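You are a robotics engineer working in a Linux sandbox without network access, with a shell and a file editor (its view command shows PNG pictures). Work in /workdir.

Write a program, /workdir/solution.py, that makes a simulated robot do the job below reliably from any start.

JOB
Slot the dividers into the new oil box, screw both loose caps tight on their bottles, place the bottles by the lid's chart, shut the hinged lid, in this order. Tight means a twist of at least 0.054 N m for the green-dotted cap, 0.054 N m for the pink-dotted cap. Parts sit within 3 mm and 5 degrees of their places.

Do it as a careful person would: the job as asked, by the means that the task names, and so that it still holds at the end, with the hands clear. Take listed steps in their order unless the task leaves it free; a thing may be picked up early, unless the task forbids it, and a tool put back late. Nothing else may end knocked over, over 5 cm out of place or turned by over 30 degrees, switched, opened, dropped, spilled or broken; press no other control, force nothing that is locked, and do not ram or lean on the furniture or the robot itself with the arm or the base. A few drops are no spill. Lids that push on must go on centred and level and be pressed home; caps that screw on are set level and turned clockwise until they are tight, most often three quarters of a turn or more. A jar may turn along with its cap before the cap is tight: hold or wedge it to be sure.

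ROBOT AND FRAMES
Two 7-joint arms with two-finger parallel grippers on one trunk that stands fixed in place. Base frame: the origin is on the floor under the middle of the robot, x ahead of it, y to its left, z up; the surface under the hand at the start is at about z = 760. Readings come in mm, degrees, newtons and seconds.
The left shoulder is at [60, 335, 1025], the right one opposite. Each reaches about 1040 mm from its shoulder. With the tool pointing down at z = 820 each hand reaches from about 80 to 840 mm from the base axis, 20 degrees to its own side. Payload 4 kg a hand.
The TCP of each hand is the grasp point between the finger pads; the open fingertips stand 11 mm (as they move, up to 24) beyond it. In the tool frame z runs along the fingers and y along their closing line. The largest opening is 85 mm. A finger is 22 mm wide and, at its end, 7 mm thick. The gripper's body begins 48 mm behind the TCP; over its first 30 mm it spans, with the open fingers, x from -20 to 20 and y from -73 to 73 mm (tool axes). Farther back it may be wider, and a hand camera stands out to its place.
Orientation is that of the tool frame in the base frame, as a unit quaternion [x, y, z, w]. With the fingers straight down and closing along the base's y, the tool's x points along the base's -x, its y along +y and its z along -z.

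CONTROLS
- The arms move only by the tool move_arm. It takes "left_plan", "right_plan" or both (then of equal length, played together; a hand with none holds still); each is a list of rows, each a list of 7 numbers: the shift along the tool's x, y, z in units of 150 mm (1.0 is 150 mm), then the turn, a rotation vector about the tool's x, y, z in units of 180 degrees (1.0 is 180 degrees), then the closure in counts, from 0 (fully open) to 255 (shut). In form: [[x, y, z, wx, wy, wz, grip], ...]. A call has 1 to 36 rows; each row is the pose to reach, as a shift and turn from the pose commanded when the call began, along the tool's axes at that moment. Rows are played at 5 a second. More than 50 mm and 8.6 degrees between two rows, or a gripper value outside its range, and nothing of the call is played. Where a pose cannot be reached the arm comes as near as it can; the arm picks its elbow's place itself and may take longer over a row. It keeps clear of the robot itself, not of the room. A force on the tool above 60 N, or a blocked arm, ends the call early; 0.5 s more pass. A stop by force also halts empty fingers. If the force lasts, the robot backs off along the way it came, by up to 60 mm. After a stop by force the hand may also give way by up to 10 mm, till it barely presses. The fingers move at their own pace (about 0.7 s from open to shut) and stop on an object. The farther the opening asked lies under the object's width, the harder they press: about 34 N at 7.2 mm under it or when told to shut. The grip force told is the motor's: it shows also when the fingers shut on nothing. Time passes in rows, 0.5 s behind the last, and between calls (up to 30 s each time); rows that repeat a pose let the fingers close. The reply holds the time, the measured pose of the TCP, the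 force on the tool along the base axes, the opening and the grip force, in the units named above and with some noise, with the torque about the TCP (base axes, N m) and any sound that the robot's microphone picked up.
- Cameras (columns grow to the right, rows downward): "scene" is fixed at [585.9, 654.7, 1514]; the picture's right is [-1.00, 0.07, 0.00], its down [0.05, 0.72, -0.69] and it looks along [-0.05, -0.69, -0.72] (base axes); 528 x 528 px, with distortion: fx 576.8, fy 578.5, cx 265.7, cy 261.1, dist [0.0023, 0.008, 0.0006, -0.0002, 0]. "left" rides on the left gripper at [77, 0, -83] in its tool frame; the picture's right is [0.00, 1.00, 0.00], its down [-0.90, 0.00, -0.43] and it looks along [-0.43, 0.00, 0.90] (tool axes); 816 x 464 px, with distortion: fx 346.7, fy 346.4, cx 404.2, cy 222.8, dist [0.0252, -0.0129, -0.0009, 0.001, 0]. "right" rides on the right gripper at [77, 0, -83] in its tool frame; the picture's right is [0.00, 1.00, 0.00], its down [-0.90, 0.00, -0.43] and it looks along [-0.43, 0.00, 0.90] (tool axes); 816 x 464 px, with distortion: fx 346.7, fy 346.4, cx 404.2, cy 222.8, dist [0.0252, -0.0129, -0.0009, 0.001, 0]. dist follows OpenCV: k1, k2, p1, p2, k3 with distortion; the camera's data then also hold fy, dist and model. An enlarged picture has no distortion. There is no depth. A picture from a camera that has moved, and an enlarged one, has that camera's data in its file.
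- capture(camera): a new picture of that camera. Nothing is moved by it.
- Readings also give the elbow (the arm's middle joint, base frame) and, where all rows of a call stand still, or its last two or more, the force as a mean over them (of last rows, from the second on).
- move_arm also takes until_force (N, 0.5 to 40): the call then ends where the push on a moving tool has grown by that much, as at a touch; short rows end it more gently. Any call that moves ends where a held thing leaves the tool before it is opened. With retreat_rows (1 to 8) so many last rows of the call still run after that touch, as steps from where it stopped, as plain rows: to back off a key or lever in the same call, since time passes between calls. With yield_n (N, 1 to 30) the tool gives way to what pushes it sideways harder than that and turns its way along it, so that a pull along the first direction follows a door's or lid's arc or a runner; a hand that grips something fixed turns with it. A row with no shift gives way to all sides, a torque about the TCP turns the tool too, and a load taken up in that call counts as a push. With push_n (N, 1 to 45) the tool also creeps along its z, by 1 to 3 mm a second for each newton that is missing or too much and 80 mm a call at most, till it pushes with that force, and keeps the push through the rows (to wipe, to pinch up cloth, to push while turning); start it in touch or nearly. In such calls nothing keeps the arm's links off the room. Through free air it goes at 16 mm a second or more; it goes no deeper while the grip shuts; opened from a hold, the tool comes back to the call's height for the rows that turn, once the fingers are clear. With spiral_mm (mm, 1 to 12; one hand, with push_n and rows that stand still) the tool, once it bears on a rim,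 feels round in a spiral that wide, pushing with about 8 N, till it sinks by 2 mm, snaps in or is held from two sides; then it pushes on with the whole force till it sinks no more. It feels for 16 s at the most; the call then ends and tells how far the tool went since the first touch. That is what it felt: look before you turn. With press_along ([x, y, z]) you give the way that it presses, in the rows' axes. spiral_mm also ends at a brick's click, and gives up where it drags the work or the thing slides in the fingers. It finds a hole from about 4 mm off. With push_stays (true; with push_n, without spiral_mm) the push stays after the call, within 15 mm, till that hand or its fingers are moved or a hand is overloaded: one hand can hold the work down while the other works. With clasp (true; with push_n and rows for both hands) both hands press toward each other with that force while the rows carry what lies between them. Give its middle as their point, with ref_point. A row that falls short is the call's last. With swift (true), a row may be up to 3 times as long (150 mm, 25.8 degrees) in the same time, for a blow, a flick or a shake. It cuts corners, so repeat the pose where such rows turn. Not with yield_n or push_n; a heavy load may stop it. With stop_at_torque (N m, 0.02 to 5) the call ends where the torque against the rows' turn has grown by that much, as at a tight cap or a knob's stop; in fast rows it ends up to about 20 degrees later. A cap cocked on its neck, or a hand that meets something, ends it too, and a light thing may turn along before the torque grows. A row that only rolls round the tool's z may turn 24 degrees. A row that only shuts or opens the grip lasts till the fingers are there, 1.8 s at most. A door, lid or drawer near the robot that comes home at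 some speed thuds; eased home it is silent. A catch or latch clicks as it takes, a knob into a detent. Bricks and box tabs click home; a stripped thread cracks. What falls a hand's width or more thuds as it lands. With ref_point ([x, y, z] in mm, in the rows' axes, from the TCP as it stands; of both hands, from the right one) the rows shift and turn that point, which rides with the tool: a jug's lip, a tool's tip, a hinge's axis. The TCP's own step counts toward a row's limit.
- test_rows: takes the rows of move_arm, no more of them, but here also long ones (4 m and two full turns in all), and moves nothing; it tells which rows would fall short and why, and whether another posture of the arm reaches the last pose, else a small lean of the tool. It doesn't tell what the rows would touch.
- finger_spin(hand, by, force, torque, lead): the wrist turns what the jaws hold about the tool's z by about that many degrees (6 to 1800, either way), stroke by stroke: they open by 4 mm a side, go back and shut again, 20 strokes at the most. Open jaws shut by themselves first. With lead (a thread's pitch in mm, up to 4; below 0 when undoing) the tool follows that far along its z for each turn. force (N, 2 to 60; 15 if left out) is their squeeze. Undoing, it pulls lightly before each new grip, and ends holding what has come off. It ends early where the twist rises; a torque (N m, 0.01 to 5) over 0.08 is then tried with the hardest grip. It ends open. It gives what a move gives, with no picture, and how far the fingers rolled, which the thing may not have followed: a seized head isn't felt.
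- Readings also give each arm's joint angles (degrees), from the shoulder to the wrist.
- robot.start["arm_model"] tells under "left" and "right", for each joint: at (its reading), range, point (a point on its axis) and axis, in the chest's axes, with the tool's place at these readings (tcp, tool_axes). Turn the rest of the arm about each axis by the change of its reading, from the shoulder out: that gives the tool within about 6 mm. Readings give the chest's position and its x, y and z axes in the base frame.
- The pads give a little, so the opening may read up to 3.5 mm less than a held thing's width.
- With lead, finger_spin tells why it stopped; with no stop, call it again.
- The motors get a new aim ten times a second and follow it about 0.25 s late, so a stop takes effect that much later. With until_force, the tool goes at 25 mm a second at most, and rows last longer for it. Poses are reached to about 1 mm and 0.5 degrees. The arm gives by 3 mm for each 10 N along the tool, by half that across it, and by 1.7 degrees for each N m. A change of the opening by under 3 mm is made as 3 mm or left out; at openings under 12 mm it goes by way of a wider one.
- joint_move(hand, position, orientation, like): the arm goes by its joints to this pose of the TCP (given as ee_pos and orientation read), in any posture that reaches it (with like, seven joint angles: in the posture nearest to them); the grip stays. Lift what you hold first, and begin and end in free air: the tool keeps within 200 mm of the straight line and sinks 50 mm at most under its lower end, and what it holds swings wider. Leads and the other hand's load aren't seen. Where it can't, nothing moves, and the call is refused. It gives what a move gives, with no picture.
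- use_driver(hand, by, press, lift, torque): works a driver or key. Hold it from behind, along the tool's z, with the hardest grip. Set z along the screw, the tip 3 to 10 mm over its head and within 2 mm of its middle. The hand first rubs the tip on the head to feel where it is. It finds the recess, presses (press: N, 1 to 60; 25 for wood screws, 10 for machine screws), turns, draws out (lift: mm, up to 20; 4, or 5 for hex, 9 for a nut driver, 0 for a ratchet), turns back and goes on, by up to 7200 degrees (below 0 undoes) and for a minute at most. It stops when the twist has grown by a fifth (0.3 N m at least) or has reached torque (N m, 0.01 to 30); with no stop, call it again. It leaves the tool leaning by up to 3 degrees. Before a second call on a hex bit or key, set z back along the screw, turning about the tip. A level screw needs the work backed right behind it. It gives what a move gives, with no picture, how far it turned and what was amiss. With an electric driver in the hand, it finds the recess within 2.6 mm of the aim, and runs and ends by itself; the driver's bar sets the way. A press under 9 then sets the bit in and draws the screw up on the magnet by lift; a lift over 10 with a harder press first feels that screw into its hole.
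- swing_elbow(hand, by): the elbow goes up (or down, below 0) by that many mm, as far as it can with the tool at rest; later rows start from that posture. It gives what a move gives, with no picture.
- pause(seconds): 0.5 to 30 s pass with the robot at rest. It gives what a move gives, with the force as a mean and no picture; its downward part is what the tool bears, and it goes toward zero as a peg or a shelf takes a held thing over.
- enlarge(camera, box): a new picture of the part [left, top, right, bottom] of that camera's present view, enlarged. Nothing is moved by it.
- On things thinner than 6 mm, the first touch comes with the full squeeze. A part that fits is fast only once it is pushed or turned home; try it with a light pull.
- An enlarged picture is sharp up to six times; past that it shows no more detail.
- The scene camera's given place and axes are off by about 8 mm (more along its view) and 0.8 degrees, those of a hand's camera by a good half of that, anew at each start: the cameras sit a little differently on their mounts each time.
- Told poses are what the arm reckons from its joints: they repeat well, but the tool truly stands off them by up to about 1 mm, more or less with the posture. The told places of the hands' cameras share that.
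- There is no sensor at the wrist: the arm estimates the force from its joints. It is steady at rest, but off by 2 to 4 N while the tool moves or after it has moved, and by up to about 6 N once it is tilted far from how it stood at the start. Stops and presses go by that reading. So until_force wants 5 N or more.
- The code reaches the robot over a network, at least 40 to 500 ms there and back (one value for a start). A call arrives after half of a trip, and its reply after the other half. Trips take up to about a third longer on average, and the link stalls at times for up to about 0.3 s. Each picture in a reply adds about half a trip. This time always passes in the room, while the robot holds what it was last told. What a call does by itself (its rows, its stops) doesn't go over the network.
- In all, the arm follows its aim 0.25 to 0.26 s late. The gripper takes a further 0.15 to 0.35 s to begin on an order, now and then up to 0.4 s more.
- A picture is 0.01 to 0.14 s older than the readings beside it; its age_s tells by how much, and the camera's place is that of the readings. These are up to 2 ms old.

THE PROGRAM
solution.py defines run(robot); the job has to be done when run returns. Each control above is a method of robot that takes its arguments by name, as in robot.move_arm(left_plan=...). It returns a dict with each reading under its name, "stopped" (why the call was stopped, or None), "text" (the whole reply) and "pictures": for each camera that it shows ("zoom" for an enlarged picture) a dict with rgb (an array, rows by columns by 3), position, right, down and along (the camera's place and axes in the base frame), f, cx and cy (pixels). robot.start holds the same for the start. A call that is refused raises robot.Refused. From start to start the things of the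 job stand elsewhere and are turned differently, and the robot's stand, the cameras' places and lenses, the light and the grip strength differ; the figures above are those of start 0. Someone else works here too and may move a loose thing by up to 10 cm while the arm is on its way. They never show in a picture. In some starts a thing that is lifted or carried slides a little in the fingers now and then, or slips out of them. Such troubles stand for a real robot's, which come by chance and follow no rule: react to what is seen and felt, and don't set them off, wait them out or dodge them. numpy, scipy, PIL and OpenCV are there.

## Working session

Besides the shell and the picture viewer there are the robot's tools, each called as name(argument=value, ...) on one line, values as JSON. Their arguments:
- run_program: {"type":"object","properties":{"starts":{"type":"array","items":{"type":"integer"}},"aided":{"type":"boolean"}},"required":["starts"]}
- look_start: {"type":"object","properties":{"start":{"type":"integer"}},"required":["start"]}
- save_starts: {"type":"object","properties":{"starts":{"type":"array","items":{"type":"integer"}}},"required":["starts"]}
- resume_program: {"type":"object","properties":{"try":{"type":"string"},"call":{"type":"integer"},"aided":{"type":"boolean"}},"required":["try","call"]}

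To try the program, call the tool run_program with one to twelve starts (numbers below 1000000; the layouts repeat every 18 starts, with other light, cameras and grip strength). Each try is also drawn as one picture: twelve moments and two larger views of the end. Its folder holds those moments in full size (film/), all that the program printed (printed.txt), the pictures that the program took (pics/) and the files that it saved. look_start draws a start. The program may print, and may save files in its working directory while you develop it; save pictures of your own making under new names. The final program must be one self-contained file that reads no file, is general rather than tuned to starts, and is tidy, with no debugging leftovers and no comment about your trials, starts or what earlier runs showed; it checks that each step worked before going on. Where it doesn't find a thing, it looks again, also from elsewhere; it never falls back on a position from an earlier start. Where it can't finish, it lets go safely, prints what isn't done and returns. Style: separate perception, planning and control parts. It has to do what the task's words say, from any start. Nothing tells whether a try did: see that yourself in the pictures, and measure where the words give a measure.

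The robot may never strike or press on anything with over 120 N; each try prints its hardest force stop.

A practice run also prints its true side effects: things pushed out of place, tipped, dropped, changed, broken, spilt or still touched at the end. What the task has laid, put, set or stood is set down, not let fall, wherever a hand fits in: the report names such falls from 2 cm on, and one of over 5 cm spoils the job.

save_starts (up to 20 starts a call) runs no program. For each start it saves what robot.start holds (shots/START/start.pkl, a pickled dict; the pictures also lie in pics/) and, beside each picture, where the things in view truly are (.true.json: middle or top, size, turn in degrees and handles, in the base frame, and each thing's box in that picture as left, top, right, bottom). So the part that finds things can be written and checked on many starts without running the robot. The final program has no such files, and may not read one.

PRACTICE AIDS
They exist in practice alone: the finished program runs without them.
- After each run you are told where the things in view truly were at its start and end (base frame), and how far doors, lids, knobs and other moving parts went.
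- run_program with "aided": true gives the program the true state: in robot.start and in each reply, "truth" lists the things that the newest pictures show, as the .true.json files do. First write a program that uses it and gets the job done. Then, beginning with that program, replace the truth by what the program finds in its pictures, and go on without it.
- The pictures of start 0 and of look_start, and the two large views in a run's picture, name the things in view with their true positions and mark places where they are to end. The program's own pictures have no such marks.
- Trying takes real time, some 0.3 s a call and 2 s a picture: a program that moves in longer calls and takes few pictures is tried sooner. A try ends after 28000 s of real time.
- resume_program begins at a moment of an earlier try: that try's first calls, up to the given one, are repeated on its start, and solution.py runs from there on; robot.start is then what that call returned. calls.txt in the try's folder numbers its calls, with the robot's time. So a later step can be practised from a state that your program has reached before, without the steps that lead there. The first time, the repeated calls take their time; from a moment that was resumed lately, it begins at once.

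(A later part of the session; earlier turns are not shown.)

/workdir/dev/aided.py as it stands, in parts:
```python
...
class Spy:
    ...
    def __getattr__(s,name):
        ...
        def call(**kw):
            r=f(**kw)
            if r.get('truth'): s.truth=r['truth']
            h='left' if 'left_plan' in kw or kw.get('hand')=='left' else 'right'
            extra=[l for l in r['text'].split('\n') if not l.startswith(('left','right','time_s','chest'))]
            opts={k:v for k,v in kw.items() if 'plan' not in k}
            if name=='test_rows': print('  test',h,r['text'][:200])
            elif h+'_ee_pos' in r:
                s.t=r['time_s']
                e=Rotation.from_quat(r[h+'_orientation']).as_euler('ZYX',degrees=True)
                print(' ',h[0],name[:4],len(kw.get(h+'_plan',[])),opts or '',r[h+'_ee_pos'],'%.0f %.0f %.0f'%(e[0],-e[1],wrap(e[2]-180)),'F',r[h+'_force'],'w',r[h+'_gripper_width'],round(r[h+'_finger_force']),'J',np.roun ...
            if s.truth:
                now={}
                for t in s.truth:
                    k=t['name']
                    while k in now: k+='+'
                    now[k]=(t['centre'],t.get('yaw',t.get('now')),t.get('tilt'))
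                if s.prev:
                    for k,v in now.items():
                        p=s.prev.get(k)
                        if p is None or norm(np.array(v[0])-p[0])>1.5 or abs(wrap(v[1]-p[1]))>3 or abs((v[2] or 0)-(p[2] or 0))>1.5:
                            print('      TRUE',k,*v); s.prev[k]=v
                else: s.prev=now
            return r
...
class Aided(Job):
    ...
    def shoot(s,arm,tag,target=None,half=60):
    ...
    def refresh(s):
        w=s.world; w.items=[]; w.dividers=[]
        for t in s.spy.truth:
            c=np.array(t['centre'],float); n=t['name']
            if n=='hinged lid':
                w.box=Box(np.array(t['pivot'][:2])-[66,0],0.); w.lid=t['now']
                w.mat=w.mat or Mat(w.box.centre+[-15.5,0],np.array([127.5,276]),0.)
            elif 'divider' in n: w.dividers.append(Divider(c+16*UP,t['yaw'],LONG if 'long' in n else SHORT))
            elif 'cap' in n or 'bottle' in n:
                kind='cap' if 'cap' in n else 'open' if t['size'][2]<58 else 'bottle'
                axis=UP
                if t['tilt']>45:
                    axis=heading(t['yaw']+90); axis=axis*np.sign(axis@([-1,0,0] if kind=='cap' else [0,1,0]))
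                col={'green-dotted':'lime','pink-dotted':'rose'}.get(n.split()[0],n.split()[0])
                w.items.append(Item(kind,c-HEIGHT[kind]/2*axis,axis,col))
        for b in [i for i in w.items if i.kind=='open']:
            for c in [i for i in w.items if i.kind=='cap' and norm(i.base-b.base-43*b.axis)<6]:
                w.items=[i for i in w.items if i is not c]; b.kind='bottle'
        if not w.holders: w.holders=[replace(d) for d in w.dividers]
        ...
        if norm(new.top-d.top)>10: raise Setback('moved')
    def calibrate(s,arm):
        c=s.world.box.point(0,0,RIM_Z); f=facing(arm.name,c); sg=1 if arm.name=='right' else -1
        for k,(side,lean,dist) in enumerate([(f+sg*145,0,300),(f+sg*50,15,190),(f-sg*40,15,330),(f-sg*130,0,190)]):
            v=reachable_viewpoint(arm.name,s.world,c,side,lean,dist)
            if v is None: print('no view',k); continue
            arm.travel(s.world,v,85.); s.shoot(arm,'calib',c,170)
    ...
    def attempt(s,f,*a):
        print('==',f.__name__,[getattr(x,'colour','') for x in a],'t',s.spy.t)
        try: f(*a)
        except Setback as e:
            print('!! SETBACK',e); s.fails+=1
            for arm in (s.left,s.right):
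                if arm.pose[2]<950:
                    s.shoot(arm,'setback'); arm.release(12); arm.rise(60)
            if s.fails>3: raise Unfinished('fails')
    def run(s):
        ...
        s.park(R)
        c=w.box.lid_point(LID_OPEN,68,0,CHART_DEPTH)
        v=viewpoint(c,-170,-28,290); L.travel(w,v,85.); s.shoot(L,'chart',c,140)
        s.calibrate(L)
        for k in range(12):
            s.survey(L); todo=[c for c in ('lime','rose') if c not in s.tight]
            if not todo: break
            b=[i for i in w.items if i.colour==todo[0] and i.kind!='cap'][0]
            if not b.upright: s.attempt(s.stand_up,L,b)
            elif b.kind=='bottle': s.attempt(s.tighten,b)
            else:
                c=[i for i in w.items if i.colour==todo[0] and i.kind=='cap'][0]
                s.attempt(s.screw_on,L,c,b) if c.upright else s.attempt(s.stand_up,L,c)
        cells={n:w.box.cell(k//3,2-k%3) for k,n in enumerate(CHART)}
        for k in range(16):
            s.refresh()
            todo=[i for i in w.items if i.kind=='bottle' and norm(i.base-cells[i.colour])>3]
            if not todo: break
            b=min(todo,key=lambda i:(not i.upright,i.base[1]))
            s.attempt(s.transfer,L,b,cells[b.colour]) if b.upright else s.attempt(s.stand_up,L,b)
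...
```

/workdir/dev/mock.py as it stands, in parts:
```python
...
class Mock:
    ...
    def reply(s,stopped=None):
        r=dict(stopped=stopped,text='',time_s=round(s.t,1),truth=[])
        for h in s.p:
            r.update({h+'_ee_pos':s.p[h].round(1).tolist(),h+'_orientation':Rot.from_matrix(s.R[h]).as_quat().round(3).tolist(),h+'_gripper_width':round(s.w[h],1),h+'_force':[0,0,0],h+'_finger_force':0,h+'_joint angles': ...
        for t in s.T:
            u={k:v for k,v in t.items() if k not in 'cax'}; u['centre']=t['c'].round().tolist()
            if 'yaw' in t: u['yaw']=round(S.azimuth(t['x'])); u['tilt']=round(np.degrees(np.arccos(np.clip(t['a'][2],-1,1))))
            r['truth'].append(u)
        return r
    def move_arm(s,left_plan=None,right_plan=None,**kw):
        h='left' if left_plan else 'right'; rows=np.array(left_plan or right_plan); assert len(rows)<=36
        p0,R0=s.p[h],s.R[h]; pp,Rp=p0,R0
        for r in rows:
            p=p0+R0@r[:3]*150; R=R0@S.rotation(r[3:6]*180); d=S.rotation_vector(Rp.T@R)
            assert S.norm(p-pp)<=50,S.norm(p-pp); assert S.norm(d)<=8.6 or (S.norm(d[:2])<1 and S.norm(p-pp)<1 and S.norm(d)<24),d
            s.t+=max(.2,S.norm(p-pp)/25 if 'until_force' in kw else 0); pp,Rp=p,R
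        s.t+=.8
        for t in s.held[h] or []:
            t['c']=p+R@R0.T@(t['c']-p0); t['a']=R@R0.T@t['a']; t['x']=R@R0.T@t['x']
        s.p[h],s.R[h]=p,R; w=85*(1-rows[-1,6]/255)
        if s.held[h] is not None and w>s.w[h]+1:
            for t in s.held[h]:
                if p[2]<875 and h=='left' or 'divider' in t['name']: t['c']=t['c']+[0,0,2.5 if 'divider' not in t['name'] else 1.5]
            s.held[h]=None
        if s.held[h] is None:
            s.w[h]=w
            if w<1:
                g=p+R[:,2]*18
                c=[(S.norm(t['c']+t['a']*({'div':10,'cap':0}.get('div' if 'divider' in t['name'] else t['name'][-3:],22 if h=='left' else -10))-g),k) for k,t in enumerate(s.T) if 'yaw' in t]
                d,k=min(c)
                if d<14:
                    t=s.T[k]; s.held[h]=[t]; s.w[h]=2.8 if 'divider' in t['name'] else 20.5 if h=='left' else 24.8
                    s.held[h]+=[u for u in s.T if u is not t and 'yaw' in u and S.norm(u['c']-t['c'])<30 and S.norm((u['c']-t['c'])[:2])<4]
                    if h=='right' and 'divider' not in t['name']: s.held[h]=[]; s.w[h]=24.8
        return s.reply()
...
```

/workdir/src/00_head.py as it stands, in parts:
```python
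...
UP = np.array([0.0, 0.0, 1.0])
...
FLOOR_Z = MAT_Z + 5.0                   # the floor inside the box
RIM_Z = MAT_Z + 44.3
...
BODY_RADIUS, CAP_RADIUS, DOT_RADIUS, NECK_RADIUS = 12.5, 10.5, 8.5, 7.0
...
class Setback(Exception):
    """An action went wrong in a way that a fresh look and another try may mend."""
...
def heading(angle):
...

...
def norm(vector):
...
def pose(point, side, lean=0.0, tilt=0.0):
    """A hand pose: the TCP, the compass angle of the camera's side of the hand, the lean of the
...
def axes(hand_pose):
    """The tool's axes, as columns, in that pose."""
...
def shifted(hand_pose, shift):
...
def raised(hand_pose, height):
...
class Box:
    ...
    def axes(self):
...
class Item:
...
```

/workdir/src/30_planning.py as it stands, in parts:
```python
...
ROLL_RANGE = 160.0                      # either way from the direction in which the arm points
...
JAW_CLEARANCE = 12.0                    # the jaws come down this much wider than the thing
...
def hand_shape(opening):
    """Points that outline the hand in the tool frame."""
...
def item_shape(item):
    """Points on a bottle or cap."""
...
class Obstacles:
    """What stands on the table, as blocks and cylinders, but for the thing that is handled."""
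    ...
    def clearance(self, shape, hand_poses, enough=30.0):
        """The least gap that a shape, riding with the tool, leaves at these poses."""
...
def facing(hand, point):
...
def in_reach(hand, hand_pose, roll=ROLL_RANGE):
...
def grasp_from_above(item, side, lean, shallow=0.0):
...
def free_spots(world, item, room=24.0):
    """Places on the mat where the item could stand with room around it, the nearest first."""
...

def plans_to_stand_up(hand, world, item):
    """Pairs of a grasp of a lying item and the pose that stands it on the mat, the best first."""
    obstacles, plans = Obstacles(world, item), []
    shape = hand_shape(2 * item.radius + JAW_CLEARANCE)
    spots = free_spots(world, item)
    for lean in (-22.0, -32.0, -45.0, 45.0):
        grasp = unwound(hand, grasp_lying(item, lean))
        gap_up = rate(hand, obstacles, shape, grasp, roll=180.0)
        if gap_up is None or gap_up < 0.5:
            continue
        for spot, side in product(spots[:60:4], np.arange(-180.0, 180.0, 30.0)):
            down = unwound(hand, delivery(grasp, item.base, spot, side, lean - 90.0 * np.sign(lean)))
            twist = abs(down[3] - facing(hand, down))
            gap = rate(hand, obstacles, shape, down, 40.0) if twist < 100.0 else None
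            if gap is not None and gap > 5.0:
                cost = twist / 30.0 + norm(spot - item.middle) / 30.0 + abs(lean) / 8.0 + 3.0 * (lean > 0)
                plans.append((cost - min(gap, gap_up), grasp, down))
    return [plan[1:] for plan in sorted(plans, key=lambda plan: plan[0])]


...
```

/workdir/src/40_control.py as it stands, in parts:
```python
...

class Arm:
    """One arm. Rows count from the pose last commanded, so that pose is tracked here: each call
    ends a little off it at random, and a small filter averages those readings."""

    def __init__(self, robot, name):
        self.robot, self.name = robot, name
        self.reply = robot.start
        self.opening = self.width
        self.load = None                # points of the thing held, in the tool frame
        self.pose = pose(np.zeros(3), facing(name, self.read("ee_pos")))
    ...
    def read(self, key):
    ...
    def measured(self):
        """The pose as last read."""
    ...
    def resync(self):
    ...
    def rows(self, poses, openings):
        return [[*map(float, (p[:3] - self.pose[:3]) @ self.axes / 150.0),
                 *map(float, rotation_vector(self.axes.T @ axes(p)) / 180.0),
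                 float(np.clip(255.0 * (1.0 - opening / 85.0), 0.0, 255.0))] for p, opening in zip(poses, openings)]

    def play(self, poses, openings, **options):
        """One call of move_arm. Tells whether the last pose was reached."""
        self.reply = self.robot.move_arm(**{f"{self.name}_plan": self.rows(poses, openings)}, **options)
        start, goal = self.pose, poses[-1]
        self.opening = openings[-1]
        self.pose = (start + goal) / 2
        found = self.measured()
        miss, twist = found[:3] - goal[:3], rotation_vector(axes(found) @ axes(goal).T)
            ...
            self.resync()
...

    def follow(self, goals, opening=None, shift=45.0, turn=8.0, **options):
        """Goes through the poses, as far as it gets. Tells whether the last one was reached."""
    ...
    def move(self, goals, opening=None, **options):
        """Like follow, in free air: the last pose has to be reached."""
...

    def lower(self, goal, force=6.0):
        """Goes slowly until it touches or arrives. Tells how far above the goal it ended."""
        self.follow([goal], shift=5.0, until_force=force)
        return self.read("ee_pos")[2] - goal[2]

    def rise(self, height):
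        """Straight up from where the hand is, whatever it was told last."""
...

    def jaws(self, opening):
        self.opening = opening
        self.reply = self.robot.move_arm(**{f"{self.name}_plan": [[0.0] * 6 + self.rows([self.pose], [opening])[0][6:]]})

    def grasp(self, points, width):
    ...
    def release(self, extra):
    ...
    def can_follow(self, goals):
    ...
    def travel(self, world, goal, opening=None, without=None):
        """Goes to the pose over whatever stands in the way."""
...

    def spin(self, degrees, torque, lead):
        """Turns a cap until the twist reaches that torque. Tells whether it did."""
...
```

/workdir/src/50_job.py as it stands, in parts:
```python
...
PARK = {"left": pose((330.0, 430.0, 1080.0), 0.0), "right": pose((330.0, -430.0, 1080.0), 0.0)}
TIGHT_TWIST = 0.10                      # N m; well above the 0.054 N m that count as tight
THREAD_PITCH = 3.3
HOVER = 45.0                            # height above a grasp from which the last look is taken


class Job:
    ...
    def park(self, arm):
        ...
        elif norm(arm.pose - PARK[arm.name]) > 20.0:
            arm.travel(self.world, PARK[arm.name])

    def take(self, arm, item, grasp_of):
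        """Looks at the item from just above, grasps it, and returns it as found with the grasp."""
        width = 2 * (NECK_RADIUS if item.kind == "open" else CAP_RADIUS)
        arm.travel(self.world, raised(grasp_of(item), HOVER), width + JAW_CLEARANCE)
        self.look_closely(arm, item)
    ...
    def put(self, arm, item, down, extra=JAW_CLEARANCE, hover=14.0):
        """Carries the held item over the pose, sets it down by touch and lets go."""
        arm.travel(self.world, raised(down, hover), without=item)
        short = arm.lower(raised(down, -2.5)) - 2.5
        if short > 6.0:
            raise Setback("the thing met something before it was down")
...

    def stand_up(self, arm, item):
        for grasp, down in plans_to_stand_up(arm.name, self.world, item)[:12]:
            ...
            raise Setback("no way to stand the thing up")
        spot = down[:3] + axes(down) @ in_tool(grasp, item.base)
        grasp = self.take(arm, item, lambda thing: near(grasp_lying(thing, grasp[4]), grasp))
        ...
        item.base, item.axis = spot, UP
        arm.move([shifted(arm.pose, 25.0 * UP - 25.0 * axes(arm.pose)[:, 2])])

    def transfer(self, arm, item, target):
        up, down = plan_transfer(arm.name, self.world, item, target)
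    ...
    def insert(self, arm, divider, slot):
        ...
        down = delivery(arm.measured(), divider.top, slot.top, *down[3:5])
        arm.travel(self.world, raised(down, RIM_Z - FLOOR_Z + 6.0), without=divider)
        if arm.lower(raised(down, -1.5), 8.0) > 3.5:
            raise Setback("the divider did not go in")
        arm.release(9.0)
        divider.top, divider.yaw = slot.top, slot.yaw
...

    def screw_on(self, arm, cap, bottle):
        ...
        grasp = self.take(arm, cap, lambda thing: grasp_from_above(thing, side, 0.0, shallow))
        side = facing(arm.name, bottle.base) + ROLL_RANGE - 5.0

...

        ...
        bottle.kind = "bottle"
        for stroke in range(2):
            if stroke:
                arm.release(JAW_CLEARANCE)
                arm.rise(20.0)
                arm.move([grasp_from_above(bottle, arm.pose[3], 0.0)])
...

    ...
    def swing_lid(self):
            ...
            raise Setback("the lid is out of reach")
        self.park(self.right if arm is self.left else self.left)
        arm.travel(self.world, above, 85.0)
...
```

```bash
cd /workdir; cut -c1-330 runs/012_start0/printed.txt | sed -n '32,46p' | sed -e 's/J \[[^]]*\]//'; python3 - <<'E'
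import pickle,cv2,numpy as np
s=pickle.load(open('runs/012_start0/shots.pkl','rb'))
im=[cv2.imdecode(s[i]['pic']['rgb'],1)[:,:,::-1] for i in (2,8,7,17)]
im=[cv2.resize(i,(816,460)) for i in im]
cv2.imwrite('tmp/a.png',np.vstack([np.hstack(im[:2]),np.hstack(im[2:])]))
E
```

```text
  r move 1  [591.2, -38.8, 814.7] 180 -0 0 F [3.2, 0.4, 1.8] w 12.0 0  t 66.6 
  r move 1  [590.8, -39.2, 854.4] 180 -0 -0 F [2.8, -1.0, -0.4] w 12.0 0  t 67.5 
  r move 5  [586.4, -28.4, 940.6] 180 8 -4 F [0.8, -2.2, 0.4] w 85.1 0  t 69.3 
== insert ['', '', ''] t 69.3
  r move 14  [559.6, -215.3, 856.3] 90 -0 0 F [1.1, -0.7, 1.4] w 23.9 0  t 73.5 
  r move 1  [558.8, -214.5, 830.2] 90 -0 0 F [1.5, -0.7, 2.2] w 23.9 0  t 74.8 
  r move 4 {'until_force': 6.0} [559.1, -214.9, 811.1] 90 -0 0 F [1.6, -0.2, 3.2] w 23.9 0  t 76.4 
  r move 1  [559.3, -215.0, 811.5] 90 -0 -0 F [2.4, -0.1, 3.0] w 2.8 28  t 77.9 
  r move 8  [571.4, -164.3, 874.5] 90 -0 0 F [0.7, 1.7, 1.0] w 0.0 26  t 79.2 ['stopped in row 4 (right hand): the held thing left the tool; the commanded pose is now the measured one']
!! SETBACK the thing slipped out of the fingers
  r move 1  [571.5, -164.2, 874.5] 90 -0 0 F [2.1, 0.5, 0.8] w 12.0 0  t 80.7 
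  r move 2  [571.2, -164.4, 934.6] 90 -0 0 F [1.8, 0.7, -0.8] w 12.0 0  t 81.8 
  r move 5  [590.3, -30.8, 939.3] 90 15 0 F [-0.5, 0.6, 0.5] w 85.1 0  t 83.6 
== insert ['', '', ''] t 83.6
  r move 7  [558.7, -214.9, 857.0] 90 0 0 F [2.6, 0.2, 0.4] w 23.9 0  t 86.5 
```

View /workdir/tmp/a.png

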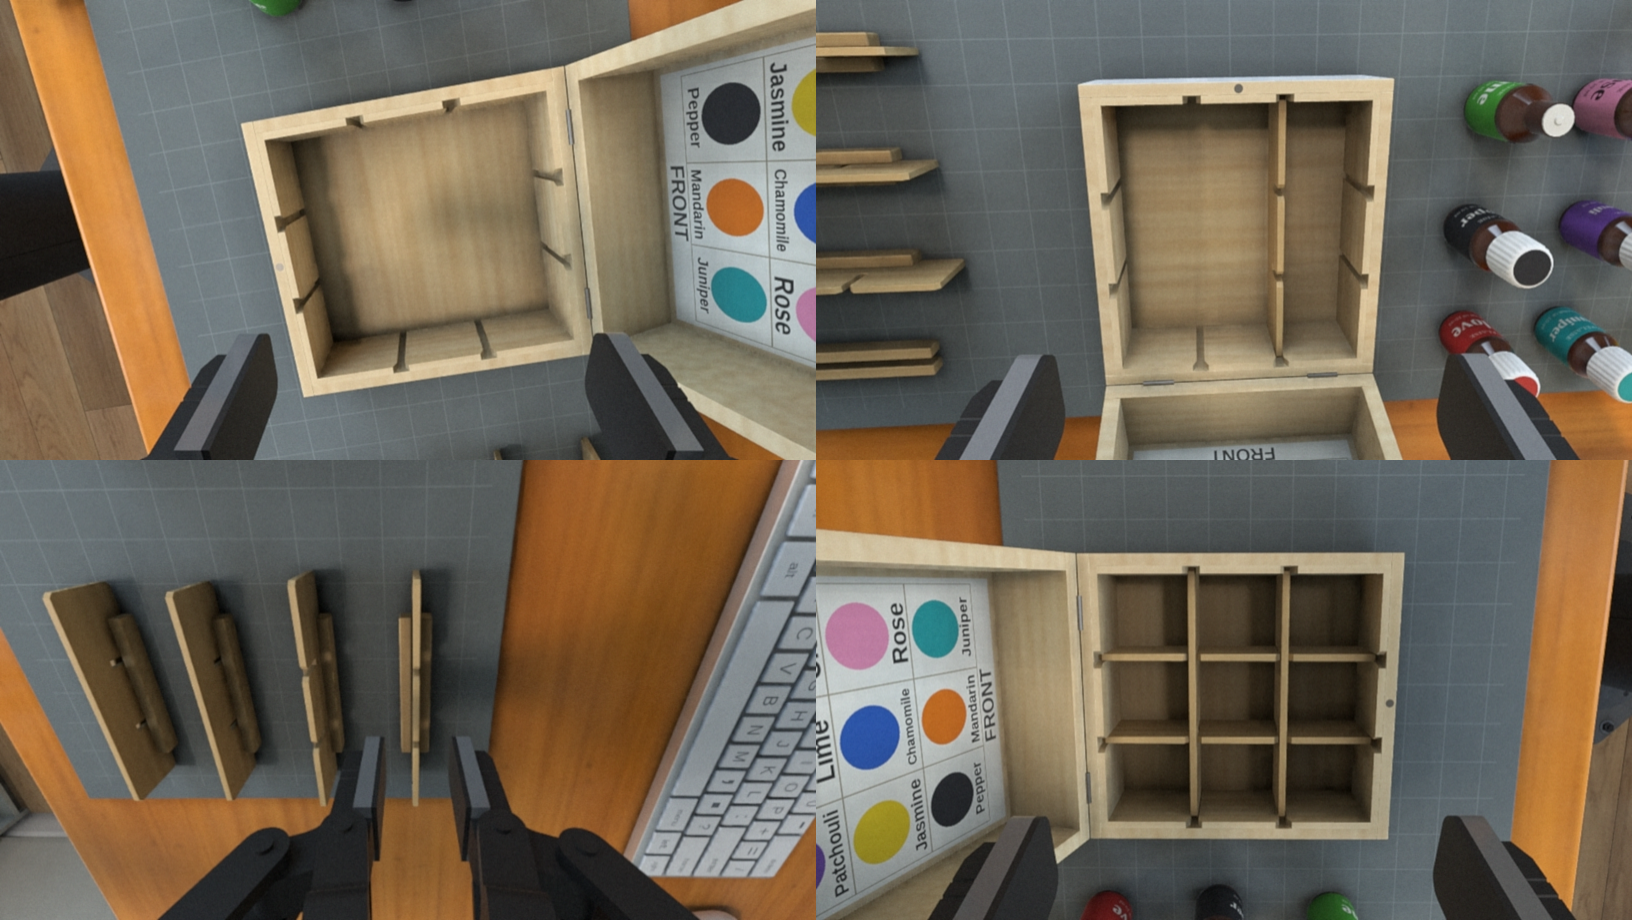

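```bash
cd /workdir; cat > dev/exp.py <<'E'

def run(robot):
    spy=Spy(robot); a=Arm(spy,'right'); a.opening=0.; a.load=np.zeros((1,3))
    import builtins
    P=builtins.print
    def show(tag):
        T={t['name']+str(i):t for i,t in enumerate(spy.truth)}
        d=[t for t in spy.truth if t['name']=='long divider' and t['centre'][1]>-100]; l=[t for t in spy.truth if t['name']=='hinged lid']
        P('##',tag,a.read('ee_pos'),'F',a.read('force'),'T',a.read('wrist_torque'),d[0]['centre'],d[0]['tilt'],d[0]['yaw'],l[0]['pivot'] if l else None,(a.reply['stopped'] or '')[:120])
    home=pose((590.3,-1.7,861.6),a.pose[3])
    for off in [(0,0),(.8,0),(-.8,0),(1.4,0),(-1.4,0),(2.2,0),(-2.2,0),(0,1.5),(0,-1.5),(0,2.6),(0,-2.6),(0,0)]:
        h=shifted(home,[*off,0]); a.move([h]); a.move([raised(h,-3)]); t0=a.read('wrist_torque')
        a.follow([raised(h,-22)],shift=2.5,until_force=6.); show(off)
        a.reply=spy.pause(seconds=.5); P('##    dT',(a.read('wrist_torque')-t0).round(2),a.read('force'))
        a.move([raised(a.pose,861.6-a.pose[2])])
    for off in [(2.5,0),(-2.5,0),(2,2.5)]:
        h=shifted(home,[*off,0]); a.move([h]); a.follow([raised(h,-22)],shift=2.5,until_force=6.); show(off)
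        a.play([a.pose]*2,[0.,0.],push_n=5.,spiral_mm=4.); show('spiral'); P('##',a.reply['text'][:400].replace('\n',' '))
        a.rise(861.6-a.read('ee_pos')[2]); show('up')
    P(' '*1900)
E
cat src/00_head.py src/30_planning.py src/40_control.py src/50_job.py dev/aided.py dev/exp.py > solution.py
```

```text
(no output)
```

resume_program(try="012_start0", call=23, aided=true)

```text
start 0: the program ran to its end; ended at 169 s after 73 calls; force stops 0; side effects: ob long0 is still touched; picture: runs/013_start0/film.png
truly, at the start (base frame, mm): long divider middle [660.0, -215.0, 785.0], turned -90.0 degrees; short divider middle [560.0, -215.0, 785.0], turned -90.0 degrees; long divider middle [610.0, -215.0, 785.0], turned -90.0 degrees; short divider middle [510.0, -215.0, 785.0], turned -90.0 degrees; patchouli oil bottle middle [600.0, 163.0, 799.0], turned -115.0 degrees; lime oil bottle middle [540.0, 105.0, 797.0], turned -78.0 degrees; clove oil bottle middle [660.0, 105.0, 799.0], turned -91.0 degrees; jasmine oil bottle middle [660.0, 221.0, 799.0], turned -104.0 degrees; chamomile oil bottle middle [608.0, 297.0, 773.0], turned -6.0 degrees; rose oil bottle middle [540.0, 159.0, 797.0], turned -80.0 degrees; pepper oil bottle middle [600.0, 101.0, 799.0], turned -93.0 degrees; mandarin oil bottle middle [544.0, 299.0, 772.0], turned 173.0 degrees; juniper oil bottle middle [660.0, 159.0, 799.0], turned -69.0 degrees; green-dotted cap middle [432.0, 130.0, 770.0], turned -97.0 degrees; pink-dotted cap middle [495.0, 183.0, 778.0], turned -113.0 degrees; hinged lid middle [703.0, -20.0, 868.0], turned to 108.0 degrees (shut 0.0, open 108.0)
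truly, at the end (base frame, mm): long divider middle [592.0, 8.0, 834.0], turned 4.0 degrees; short divider middle [560.0, -215.0, 785.0], turned -90.0 degrees; long divider middle [610.0, -215.0, 785.0], turned -90.0 degrees; short divider middle [510.0, -215.0, 785.0], turned -90.0 degrees; patchouli oil bottle middle [600.0, 163.0, 799.0], turned -115.0 degrees; lime oil bottle middle [540.0, 105.0, 797.0], turned -78.0 degrees; clove oil bottle middle [660.0, 105.0, 799.0], turned -91.0 degrees; jasmine oil bottle middle [660.0, 221.0, 799.0], turned -104.0 degrees; chamomile oil bottle middle [608.0, 297.0, 773.0], turned -6.0 degrees; rose oil bottle middle [540.0, 159.0, 797.0], turned -80.0 degrees; pepper oil bottle middle [600.0, 101.0, 799.0], turned -93.0 degrees; mandarin oil bottle middle [544.0, 299.0, 772.0], turned 173.0 degrees; juniper oil bottle middle [660.0, 159.0, 799.0], turned -69.0 degrees; green-dotted cap middle [432.0, 130.0, 770.0], turned -97.0 degrees; pink-dotted cap middle [495.0, 183.0, 778.0], turned -113.0 degrees; hinged lid middle [699.0, -14.0, 868.0], turned to 108.0 degrees (shut 0.0, open 108.0)
truly, parts that move: hinged lid turns from 0 (shut) to 108 (open) degrees: 108 at the start, 108 to 108 on the way, 108 at the end
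2, 0.001, -0.003] left_force: [-1.1, 0.0, -1.5] left_mean force: [-1.19, -0.15, -1.28] left_wrist_torque: [0.05, -0.14, 0.02] left_gripper_width: 85.1 left_finger_force: 0.1 left_joint angles: [-16.5, -3.1, 3.5, 103.3, 0.5, 79.7, 20.1] left_elbow: [37.0, 329.0, 1445.2] right_ee_pos: [589.8, 5.7, 834.3] right_orientation
  r move 1  [590.5, 7.6, 858.5] -176 -0 0 F [3.1, -0.4, 0.2] w 3.2 29 J [18, 57, -36, 57, 31, 73, 134] t 169.3 
      TRUE long divider [592.0, 8.0, 834.0] 4.0 20
## up [590.5   7.6 858.5] F [ 3.1 -0.4  0.2] T [0.06 0.49 0.14] [592.0, 8.0, 834.0] 20 4.0 [653.0, -12.0, 813.0]
```

```bash
cd /workdir; grep '^##' runs/013_start0/printed.txt | cut -c1-260 | sed -e 's/stopped in row \([0-9]*\).*/STOP \1/' | grep -v '^## time_s'
```

```text
## (0, 0) [590.6  -1.8 840.3] F [ 2.  -0.6  3.2] T [0.22 0.26 0.14] [590.0, -2.0, 814.0] 0 0.0 [656.0, -20.0, 813.0] 
##    dT [0.02 0.29 0.04] [ 2.1 -0.6  3.3]
## (0.8, 0) [590.6  -1.3 852.7] F [2.  1.1 1.1] T [-0.24  0.44  0.04] [591.0, -1.0, 826.0] 1 0.0 [656.0, -20.0, 813.0] STOP 6
##    dT [-0.18  0.31 -0.01] [-0.2  1.4  1.5]
## (-0.8, 0) [589.3  -1.7 839.8] F [ 1.4  0.1 -0.2] T [0.07 0.21 0.08] [589.0, -2.0, 813.0] 0 0.0 [656.0, -20.0, 813.0] 
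##    dT [ 0.04 -0.1   0.07] [ 1.1  0.  -0.2]
## (1.4, 0) [590.7  -1.4 853.2] F [ 0.2 -0.6  2.6] T [-0.03  0.4  -0.1 ] [590.0, -1.0, 827.0] 0 0.0 [656.0, -20.0, 813.0] STOP 5
##    dT [-0.09  0.03 -0.07] [-0.3  0.5  2.8]
## (-1.4, 0) [589.   -1.7 839.3] F [1.9 0.1 0.7] T [0.01 0.13 0.01] [589.0, -2.0, 813.0] 1 0.0 [656.0, -20.0, 813.0] 
##    dT [-0.14 -0.08 -0.31] [ 1.3 -0.1  0.1]
## (2.2, 0) [592.7  -1.4 853.8] F [ 0.6 -0.5  0.5] T [-0.02  0.05 -0.01] [592.0, -1.0, 827.0] 2 0.0 [655.0, -21.0, 813.0] STOP 5
##    dT [-0.13 -0.03 -0.17] [ 0.6 -0.7  0.6]
## (-2.2, 0) [588.4  -1.7 839.4] F [1.3 1.4 1. ] T [-0.13  0.16  0.09] [588.0, -2.0, 813.0] 2 0.0 [655.0, -21.0, 813.0] 
##    dT [ 0.04 -0.15  0.1 ] [1.1 1.4 0.8]
## (0, 1.5) [ 5.903e+02 -8.000e-01  8.531e+02] F [ 1.2 -0.1  2. ] T [0.02 0.29 0.2 ] [590.0, -1.0, 827.0] 2 0.0 [655.0, -21.0, 813.0] STOP 5
##    dT [-0.06  0.01  0.14] [ 2.2 -0.3  1.5]
## (0, -1.5) [590.   -2.8 840.5] F [2.3 3.2 1.3] T [-0.12  0.45  0.07] [590.0, -3.0, 814.0] 1 -1.0 [656.0, -21.0, 813.0] 
##    dT [-0.1   0.15  0.07] [2.8 2.5 1.2]
## (0, 2.6) [591.7   1.  854.8] F [4.6 1.2 1.6] T [-0.19  0.4   0.16] [591.0, 1.0, 828.0] 1 -1.0 [656.0, -23.0, 813.0] STOP 5
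##    dT [-0.11 -0.06  0.05] [4.2 0.7 1.5]
## (0, -2.6) [590.4  -3.6 851.7] F [ 2.2 -0.2  0.1] T [-0.11  0.25  0.01] [590.0, -3.0, 825.0] 2 0.0 [656.0, -23.0, 813.0] STOP 6
##    dT [ 0.35 -0.18  0.18] [1.6 0.  0.2]
## (0, 0) [590.4  -3.  851.8] F [ 1.3 -1.2  1.3] T [-0.15  0.31  0.15] [590.0, -3.0, 826.0] 2 0.0 [656.0, -23.0, 813.0] STOP 5
##    dT [ 0.02 -0.16  0.2 ] [ 1.5 -2.7  1.6]
## (2.5, 0) [593.1  -1.8 844.5] F [ 1.5 -1.   0.6] T [-0.03  0.37  0.18] [594.0, -2.0, 819.0] 10 0.0 [656.0, -23.0, 813.0] STOP 9
## spiral [591.6  -2.3 838.6] F [2.2 0.3 2.9] T [-0.21  0.36  0.07] [594.0, -2.0, 814.0] 15 -1.0 [656.0, -23.0, 813.0] STOP 2
## up [591.8  -2.1 861.4] F [2.8 0.5 0.2] T [ 0.    0.38 -0.13] [594.0, -2.0, 837.0] 15 -1.0 [656.0, -23.0, 813.0] 
## (-2.5, 0) [588.9  -1.8 841.4] F [ 3.5 -0.5  4.2] T [0.24 0.29 0.26] [589.0, -2.0, 816.0] 11 -1.0 [656.0, -22.0, 813.0] 
## spiral [5.856e+02 6.000e-01 8.333e+02] F [ 6.4 -3.   6.5] T [-0.15  0.28  0.1 ] [587.0, 1.0, 809.0] 19 -1.0 [653.0, -19.0, 813.0] 
## up [585.2   0.  861.9] F [ 0.9  0.4 -0.8] T [-0.1  -0.01 -0.02] [587.0, 0.0, 837.0] 19 -2.0 [648.0, -18.0, 813.0] 
## (2, 2.5) [592.7   1.1 842. ] F [1.1 0.2 3.5] T [-0.13  0.1   0.24] [594.0, 1.0, 817.0] 19 0.0 [648.0, -18.0, 813.0] 
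## spiral [589.8   5.7 834.3] F [ 0.  -4.3  6.6] T [-0.15  0.26  0.05] [591.0, 6.0, 809.0] 20 3.0 [653.0, -12.0, 813.0] 
## up [590.5   7.6 858.5] F [ 3.1 -0.4  0.2] T [0.06 0.49 0.14] [592.0, 8.0, 834.0] 20 4.0 [653.0, -12.0, 813.0] 
```

```bash
cd /workdir; python3 - <<'E'
import re
p='src/40_control.py'; s=open(p).read()
s=s.replace('''    def jaws(self, opening):
        self.opening = opening
        self.reply = self.robot.move_arm(**{f"{self.name}_plan": [[0.0] * 6 + self.rows([self.pose], [opening])[0][6:]]})
''','''    def roll(self, degrees, step, **options):
        """Turns the tool about its own axis; clockwise, seen from behind, is positive."""
        turns = np.linspace(0.0, degrees, int(np.ceil(abs(degrees) / step)) + 1)[1:]
        self.send([[0.0] * 5 + [float(turn) / 180.0, closure(self.opening)] for turn in turns], **options)
        self.pose[3] -= degrees * (0.5 if self.reply["stopped"] else 1.0)
        self.resync()

    def jaws(self, opening):
        self.opening = opening
        self.send([[0.0] * 6 + [closure(opening)]])
''')
s=s.replace('''                 float(np.clip(255.0 * (1.0 - opening / 85.0), 0.0, 255.0))] for p, opening in zip(poses, openings)]
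''','''                 closure(opening)] for p, opening in zip(poses, openings)]

    def send(self, rows, **options):
        self.reply = self.robot.move_arm(**{f"{self.name}_plan": rows}, **options)
''')
s=s.replace('''        self.reply = self.robot.move_arm(**{f"{self.name}_plan": self.rows(poses, openings)}, **options)
''','''        self.send(self.rows(poses, openings), **options)
''')
s=s.replace('''class Arm:
''','''def closure(opening):
    return float(np.clip(255.0 * (1.0 - opening / 85.0), 0.0, 255.0))


class Arm:
''')
s=s.replace('''    def spin(self,''','''    def unfold(self):
        """Where the wrist has flipped over, brings the arm back to its posture at the start."""
        joints = self.read("joint angles")
        if joints[5] < 10.0 or abs(joints[4]) > 90.0:
            like = [*self.robot.start[f"{self.name}_joint angles"][:6], 0.0]
            self.reply = self.robot.joint_move(hand=self.name, position=self.read("ee_pos").tolist(),
                                               orientation=self.read("orientation").tolist(), like=like)
            self.resync()

    def spin(self,''')
open(p,'w').write(s)

p='src/30_planning.py'; s=open(p).read()
s=s.replace('''def plans_to_stand_up(''','''def room_to_turn(world, bottle, place):
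    """Whether the left hand can turn all the way round on the bottle, were it to stand there."""
    sides = facing("left", place) + np.arange(-ROLL_RANGE, ROLL_RANGE + 1.0, 20.0)
    poses = [grasp_from_above(Item("bottle", place, UP), side, 0.0) for side in sides]
    return (in_reach("left", raised(poses[1], 60.0))
            and Obstacles(world, bottle).clearance(hand_shape(2 * CAP_RADIUS + JAW_CLEARANCE), poses) > 2.5)


def plans_to_stand_up(''')
open(p,'w').write(s)

p='src/50_job.py'; s=open(p).read()
old=s[s.index("        for stroke in range(2):"):s.index("        arm.release(JAW_CLEARANCE)\n        arm.rise(40.0)")]
s=s.replace(old,'''        arm.roll(STROKE, 12.0, push_n=10.0)
        arm.release(JAW_CLEARANCE)
        arm.rise(20.0)
        arm.roll(-STROKE, 22.0)
        arm.move([raised(grasp_from_above(bottle, side, 0.0), 15.0)])
        arm.lower(grasp_from_above(bottle, side, 0.0))
        arm.grasp(item_shape(bottle), 2 * CAP_RADIUS)
        arm.roll(STROKE, 12.0, push_n=10.0)
''')
s=s.replace("side = facing(arm.name, bottle.base) + ROLL_RANGE - 5.0","side = facing(arm.name, bottle.base) + STROKE / 2")
s=s.replace("THREAD_PITCH = 3.3\n","THREAD_PITCH = 3.3\nSTROKE = 310.0                          # as far as the wrist turns a cap in one go\n")
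old=s[s.index("    def stand_up("):s.index("        spot = down[:3] + axes(down)")]
s=s.replace(old,'''    def way_to_stand_up(self, item):
        for arm in (self.left, self.right):
            for grasp, down in plans_to_stand_up(arm.name, self.world, item)[:12]:
                if arm.can_follow([raised(grasp, 90.0), grasp, raised(grasp, 90.0), raised(down, 60.0), down]):
                    return arm, grasp, down
        raise Setback("no way to stand the thing up")

    def stand_up(self, item):
        arm, grasp, down = self.way_to_stand_up(item)
        self.park(self.other(arm))
''')
s=s.replace('''        arm.move([shifted(arm.pose, 25.0 * UP - 25.0 * axes(arm.pose)[:, 2])])
''','''        arm.move([shifted(arm.pose, 25.0 * UP - 25.0 * axes(arm.pose)[:, 2])])
        self.park(arm)
''')
s=s.replace('''            arm.travel(self.world, PARK[arm.name])
''','''            arm.travel(self.world, PARK[arm.name])
            arm.unfold()

    def other(self, arm):
        return self.right if arm is self.left else self.left
''')
s=s.replace("self.park(self.right if arm is self.left else self.left)","self.park(self.other(arm))")
old=s[s.index("        arm.travel(self.world, raised(down, RIM_Z - FLOOR_Z + 6.0), without=divider)"):s.index("        arm.release(9.0)")]
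s=s.replace(old,'''        arm.rise(22.0)
        self.look_at_held(arm)
        for nudge in (0.0, -1.0, 1.0, -2.0, 2.0):
            entry = shifted(down, nudge * heading(slot.yaw) + (RIM_Z - FLOOR_Z) * UP)
            arm.travel(self.world, raised(entry, 5.0), without=divider)
            self.look_at_held(arm)
            if arm.lower(raised(entry, -8.0), 5.0, 2.5) < 2.0:
                break
            arm.rise(8.0)
        if arm.lower(raised(down, -1.5), 8.0) > 3.5:
            raise Setback("the divider did not go in")
''')
s=s.replace('''        arm.travel(self.world, raised(down, hover), without=item)
''','''        arm.travel(self.world, raised(down, hover), without=item)
        self.look_at_held(arm)
''')
open(p,'w').write(s)
p='src/40_control.py'; s=open(p).read()
s=s.replace("def lower(self, goal, force=6.0):","def lower(self, goal, force=6.0, step=5.0):").replace("self.follow([goal], shift=5.0, until_force=force)","self.follow([goal], shift=step, until_force=force)")
open(p,'w').write(s)

p='dev/aided.py'; s=open(p).read()
s=s.replace("-[66,0],0.)","-[66.5,0],0.)").replace("s.attempt(s.stand_up,L,","s.attempt(s.stand_up,")
s=s.replace('''    def calibrate(s,arm):''','''    def look_at_held(s,arm):
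        m=arm.measured(); s.shoot(arm,'held',m[:3]+axes(m)@([55,0,40] if arm.width<5 else [0,0,35]),35 if arm.width<5 else 80)
    def calibrate(s,arm):''')
s=s.replace('''            elif b.kind=='bottle': s.attempt(s.tighten,b)
''','''            elif b.kind=='bottle': s.attempt(s.tighten,b)
            elif not room_to_turn(w,b,b.base): s.attempt(s.transfer,L,b,next(p for p in free_spots(w,b) if room_to_turn(w,b,p)))
''')
# in-hand logging
s=s.replace('''            if s.truth:
''','''            if s.truth and h+'_ee_pos' in r and name!='test_rows':
                wd=r[h+'_gripper_width']; Rm=Rotation.from_quat(r[h+'_orientation']).as_matrix(); pp=np.array(r[h+'_ee_pos'])
                if 1<wd<27 and r[h+'_finger_force']>10:
                    c=[t for t in s.truth if 'yaw' in t and (('divider' in t['name'])==(wd<5))]
                    t=min(c,key=lambda t:norm(np.array(t['centre'])-pp-Rm[:,2]*(27 if wd<5 else 30))) if c else None
                    if t: print('      HELD',h[0],t['name'],((np.array(t['centre'])-pp)@Rm).round(1).tolist(),'tilt',t['tilt'],'lean %.0f'%np.degrees(np.arccos(-Rm[2,2])))
            if s.truth:
''')
s=s.replace("if s.fails>3:","if s.fails>6:")
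open(p,'w').write(s)
p='dev/mock.py'; s=open(p).read()
s=s.replace("h+'_joint angles':[0]","h+'_joint angles':[0,0,0,0,0,90,0]").replace("d[:2])<1 and S.norm(p-pp)<1 ","d[:2])<1e-6 and S.norm(p-pp)<1e-6 ")
open(p,'w').write(s)
E
cat > build.sh <<'E'
#!/bin/bash
cd /workdir
cat src/00_head.py src/30_planning.py src/40_control.py src/50_job.py dev/aided.py > solution.py
E
chmod +x build.sh; ./build.sh; (python3 dev/mock.py 0 1 2 3 4 5 6 7 8 > tmp/m1.txt 2>&1 &  python3 dev/mock.py 9 10 11 12 13 14 15 16 17 > tmp/m2.txt 2>&1; wait); cat tmp/m1.txt tmp/m2.txt | cut -c1-250; grep -c "== transfer" tmp/mock?.txt tmp/mock??.txt | tr '\n' ' '
```

```text
0 cpu 16 calls 263 ['END t 579.2 fails 0']
1 cpu 13 calls 242 ['END t 527.2 fails 0']
2 cpu 11 calls 233 ['END t 517.2 fails 0']
3 cpu 11 calls 233 ['END t 512.8 fails 0']
4 cpu 15 calls 241 ['END t 529.2 fails 0']
5 cpu 12 calls 255 ['END t 564.2 fails 0']
6 cpu 12 calls 232 ['END t 510.0 fails 0']
7 cpu 12 calls 230 ['END t 509.2 fails 0']
8 cpu 13 calls 243 ['END t 532.0 fails 0']
9 cpu 18 calls 126 ['!! SETBACK the jaws closed to 24.8 mm on a thing 21 mm wide', '!! SETBACK the jaws closed to 24.8 mm on a thing 21 mm wide', '!! SETBACK the jaws closed to 24.8 mm on a thing 21 mm wide', '!! SETBACK the jaws closed to 24.8 mm on
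10 cpu 11 calls 233 ['END t 511.4 fails 0']
11 cpu 11 calls 233 ['END t 510.8 fails 0']
12 cpu 8 calls 232 ['END t 503.8 fails 0']
13 cpu 11 calls 233 ['END t 514.4 fails 0']
14 cpu 13 calls 242 ['END t 533.8 fails 0']
15 cpu 12 calls 245 ['END t 537.4 fails 0']
16 cpu 12 calls 232 ['END t 507.2 fails 0']
17 cpu 15 calls 255 ['END t 560.6 fails 0']
tmp/mock0.txt:9 tmp/mock1.txt:9 tmp/mock2.txt:9 tmp/mock3.txt:9 tmp/mock4.txt:9 tmp/mock5.txt:9 tmp/mock6.txt:9 tmp/mock7.txt:9 tmp/mock8.txt:9 tmp/mock9.txt:0 tmp/mock10.txt:9 tmp/mock11.txt:9 tmp/mock12.txt:9 tmp/mock13.txt:9 tmp/mock14.txt:9 tmp/mock15.txt:9 tmp/mock16.txt:9 tmp/mock17.txt:9 
```

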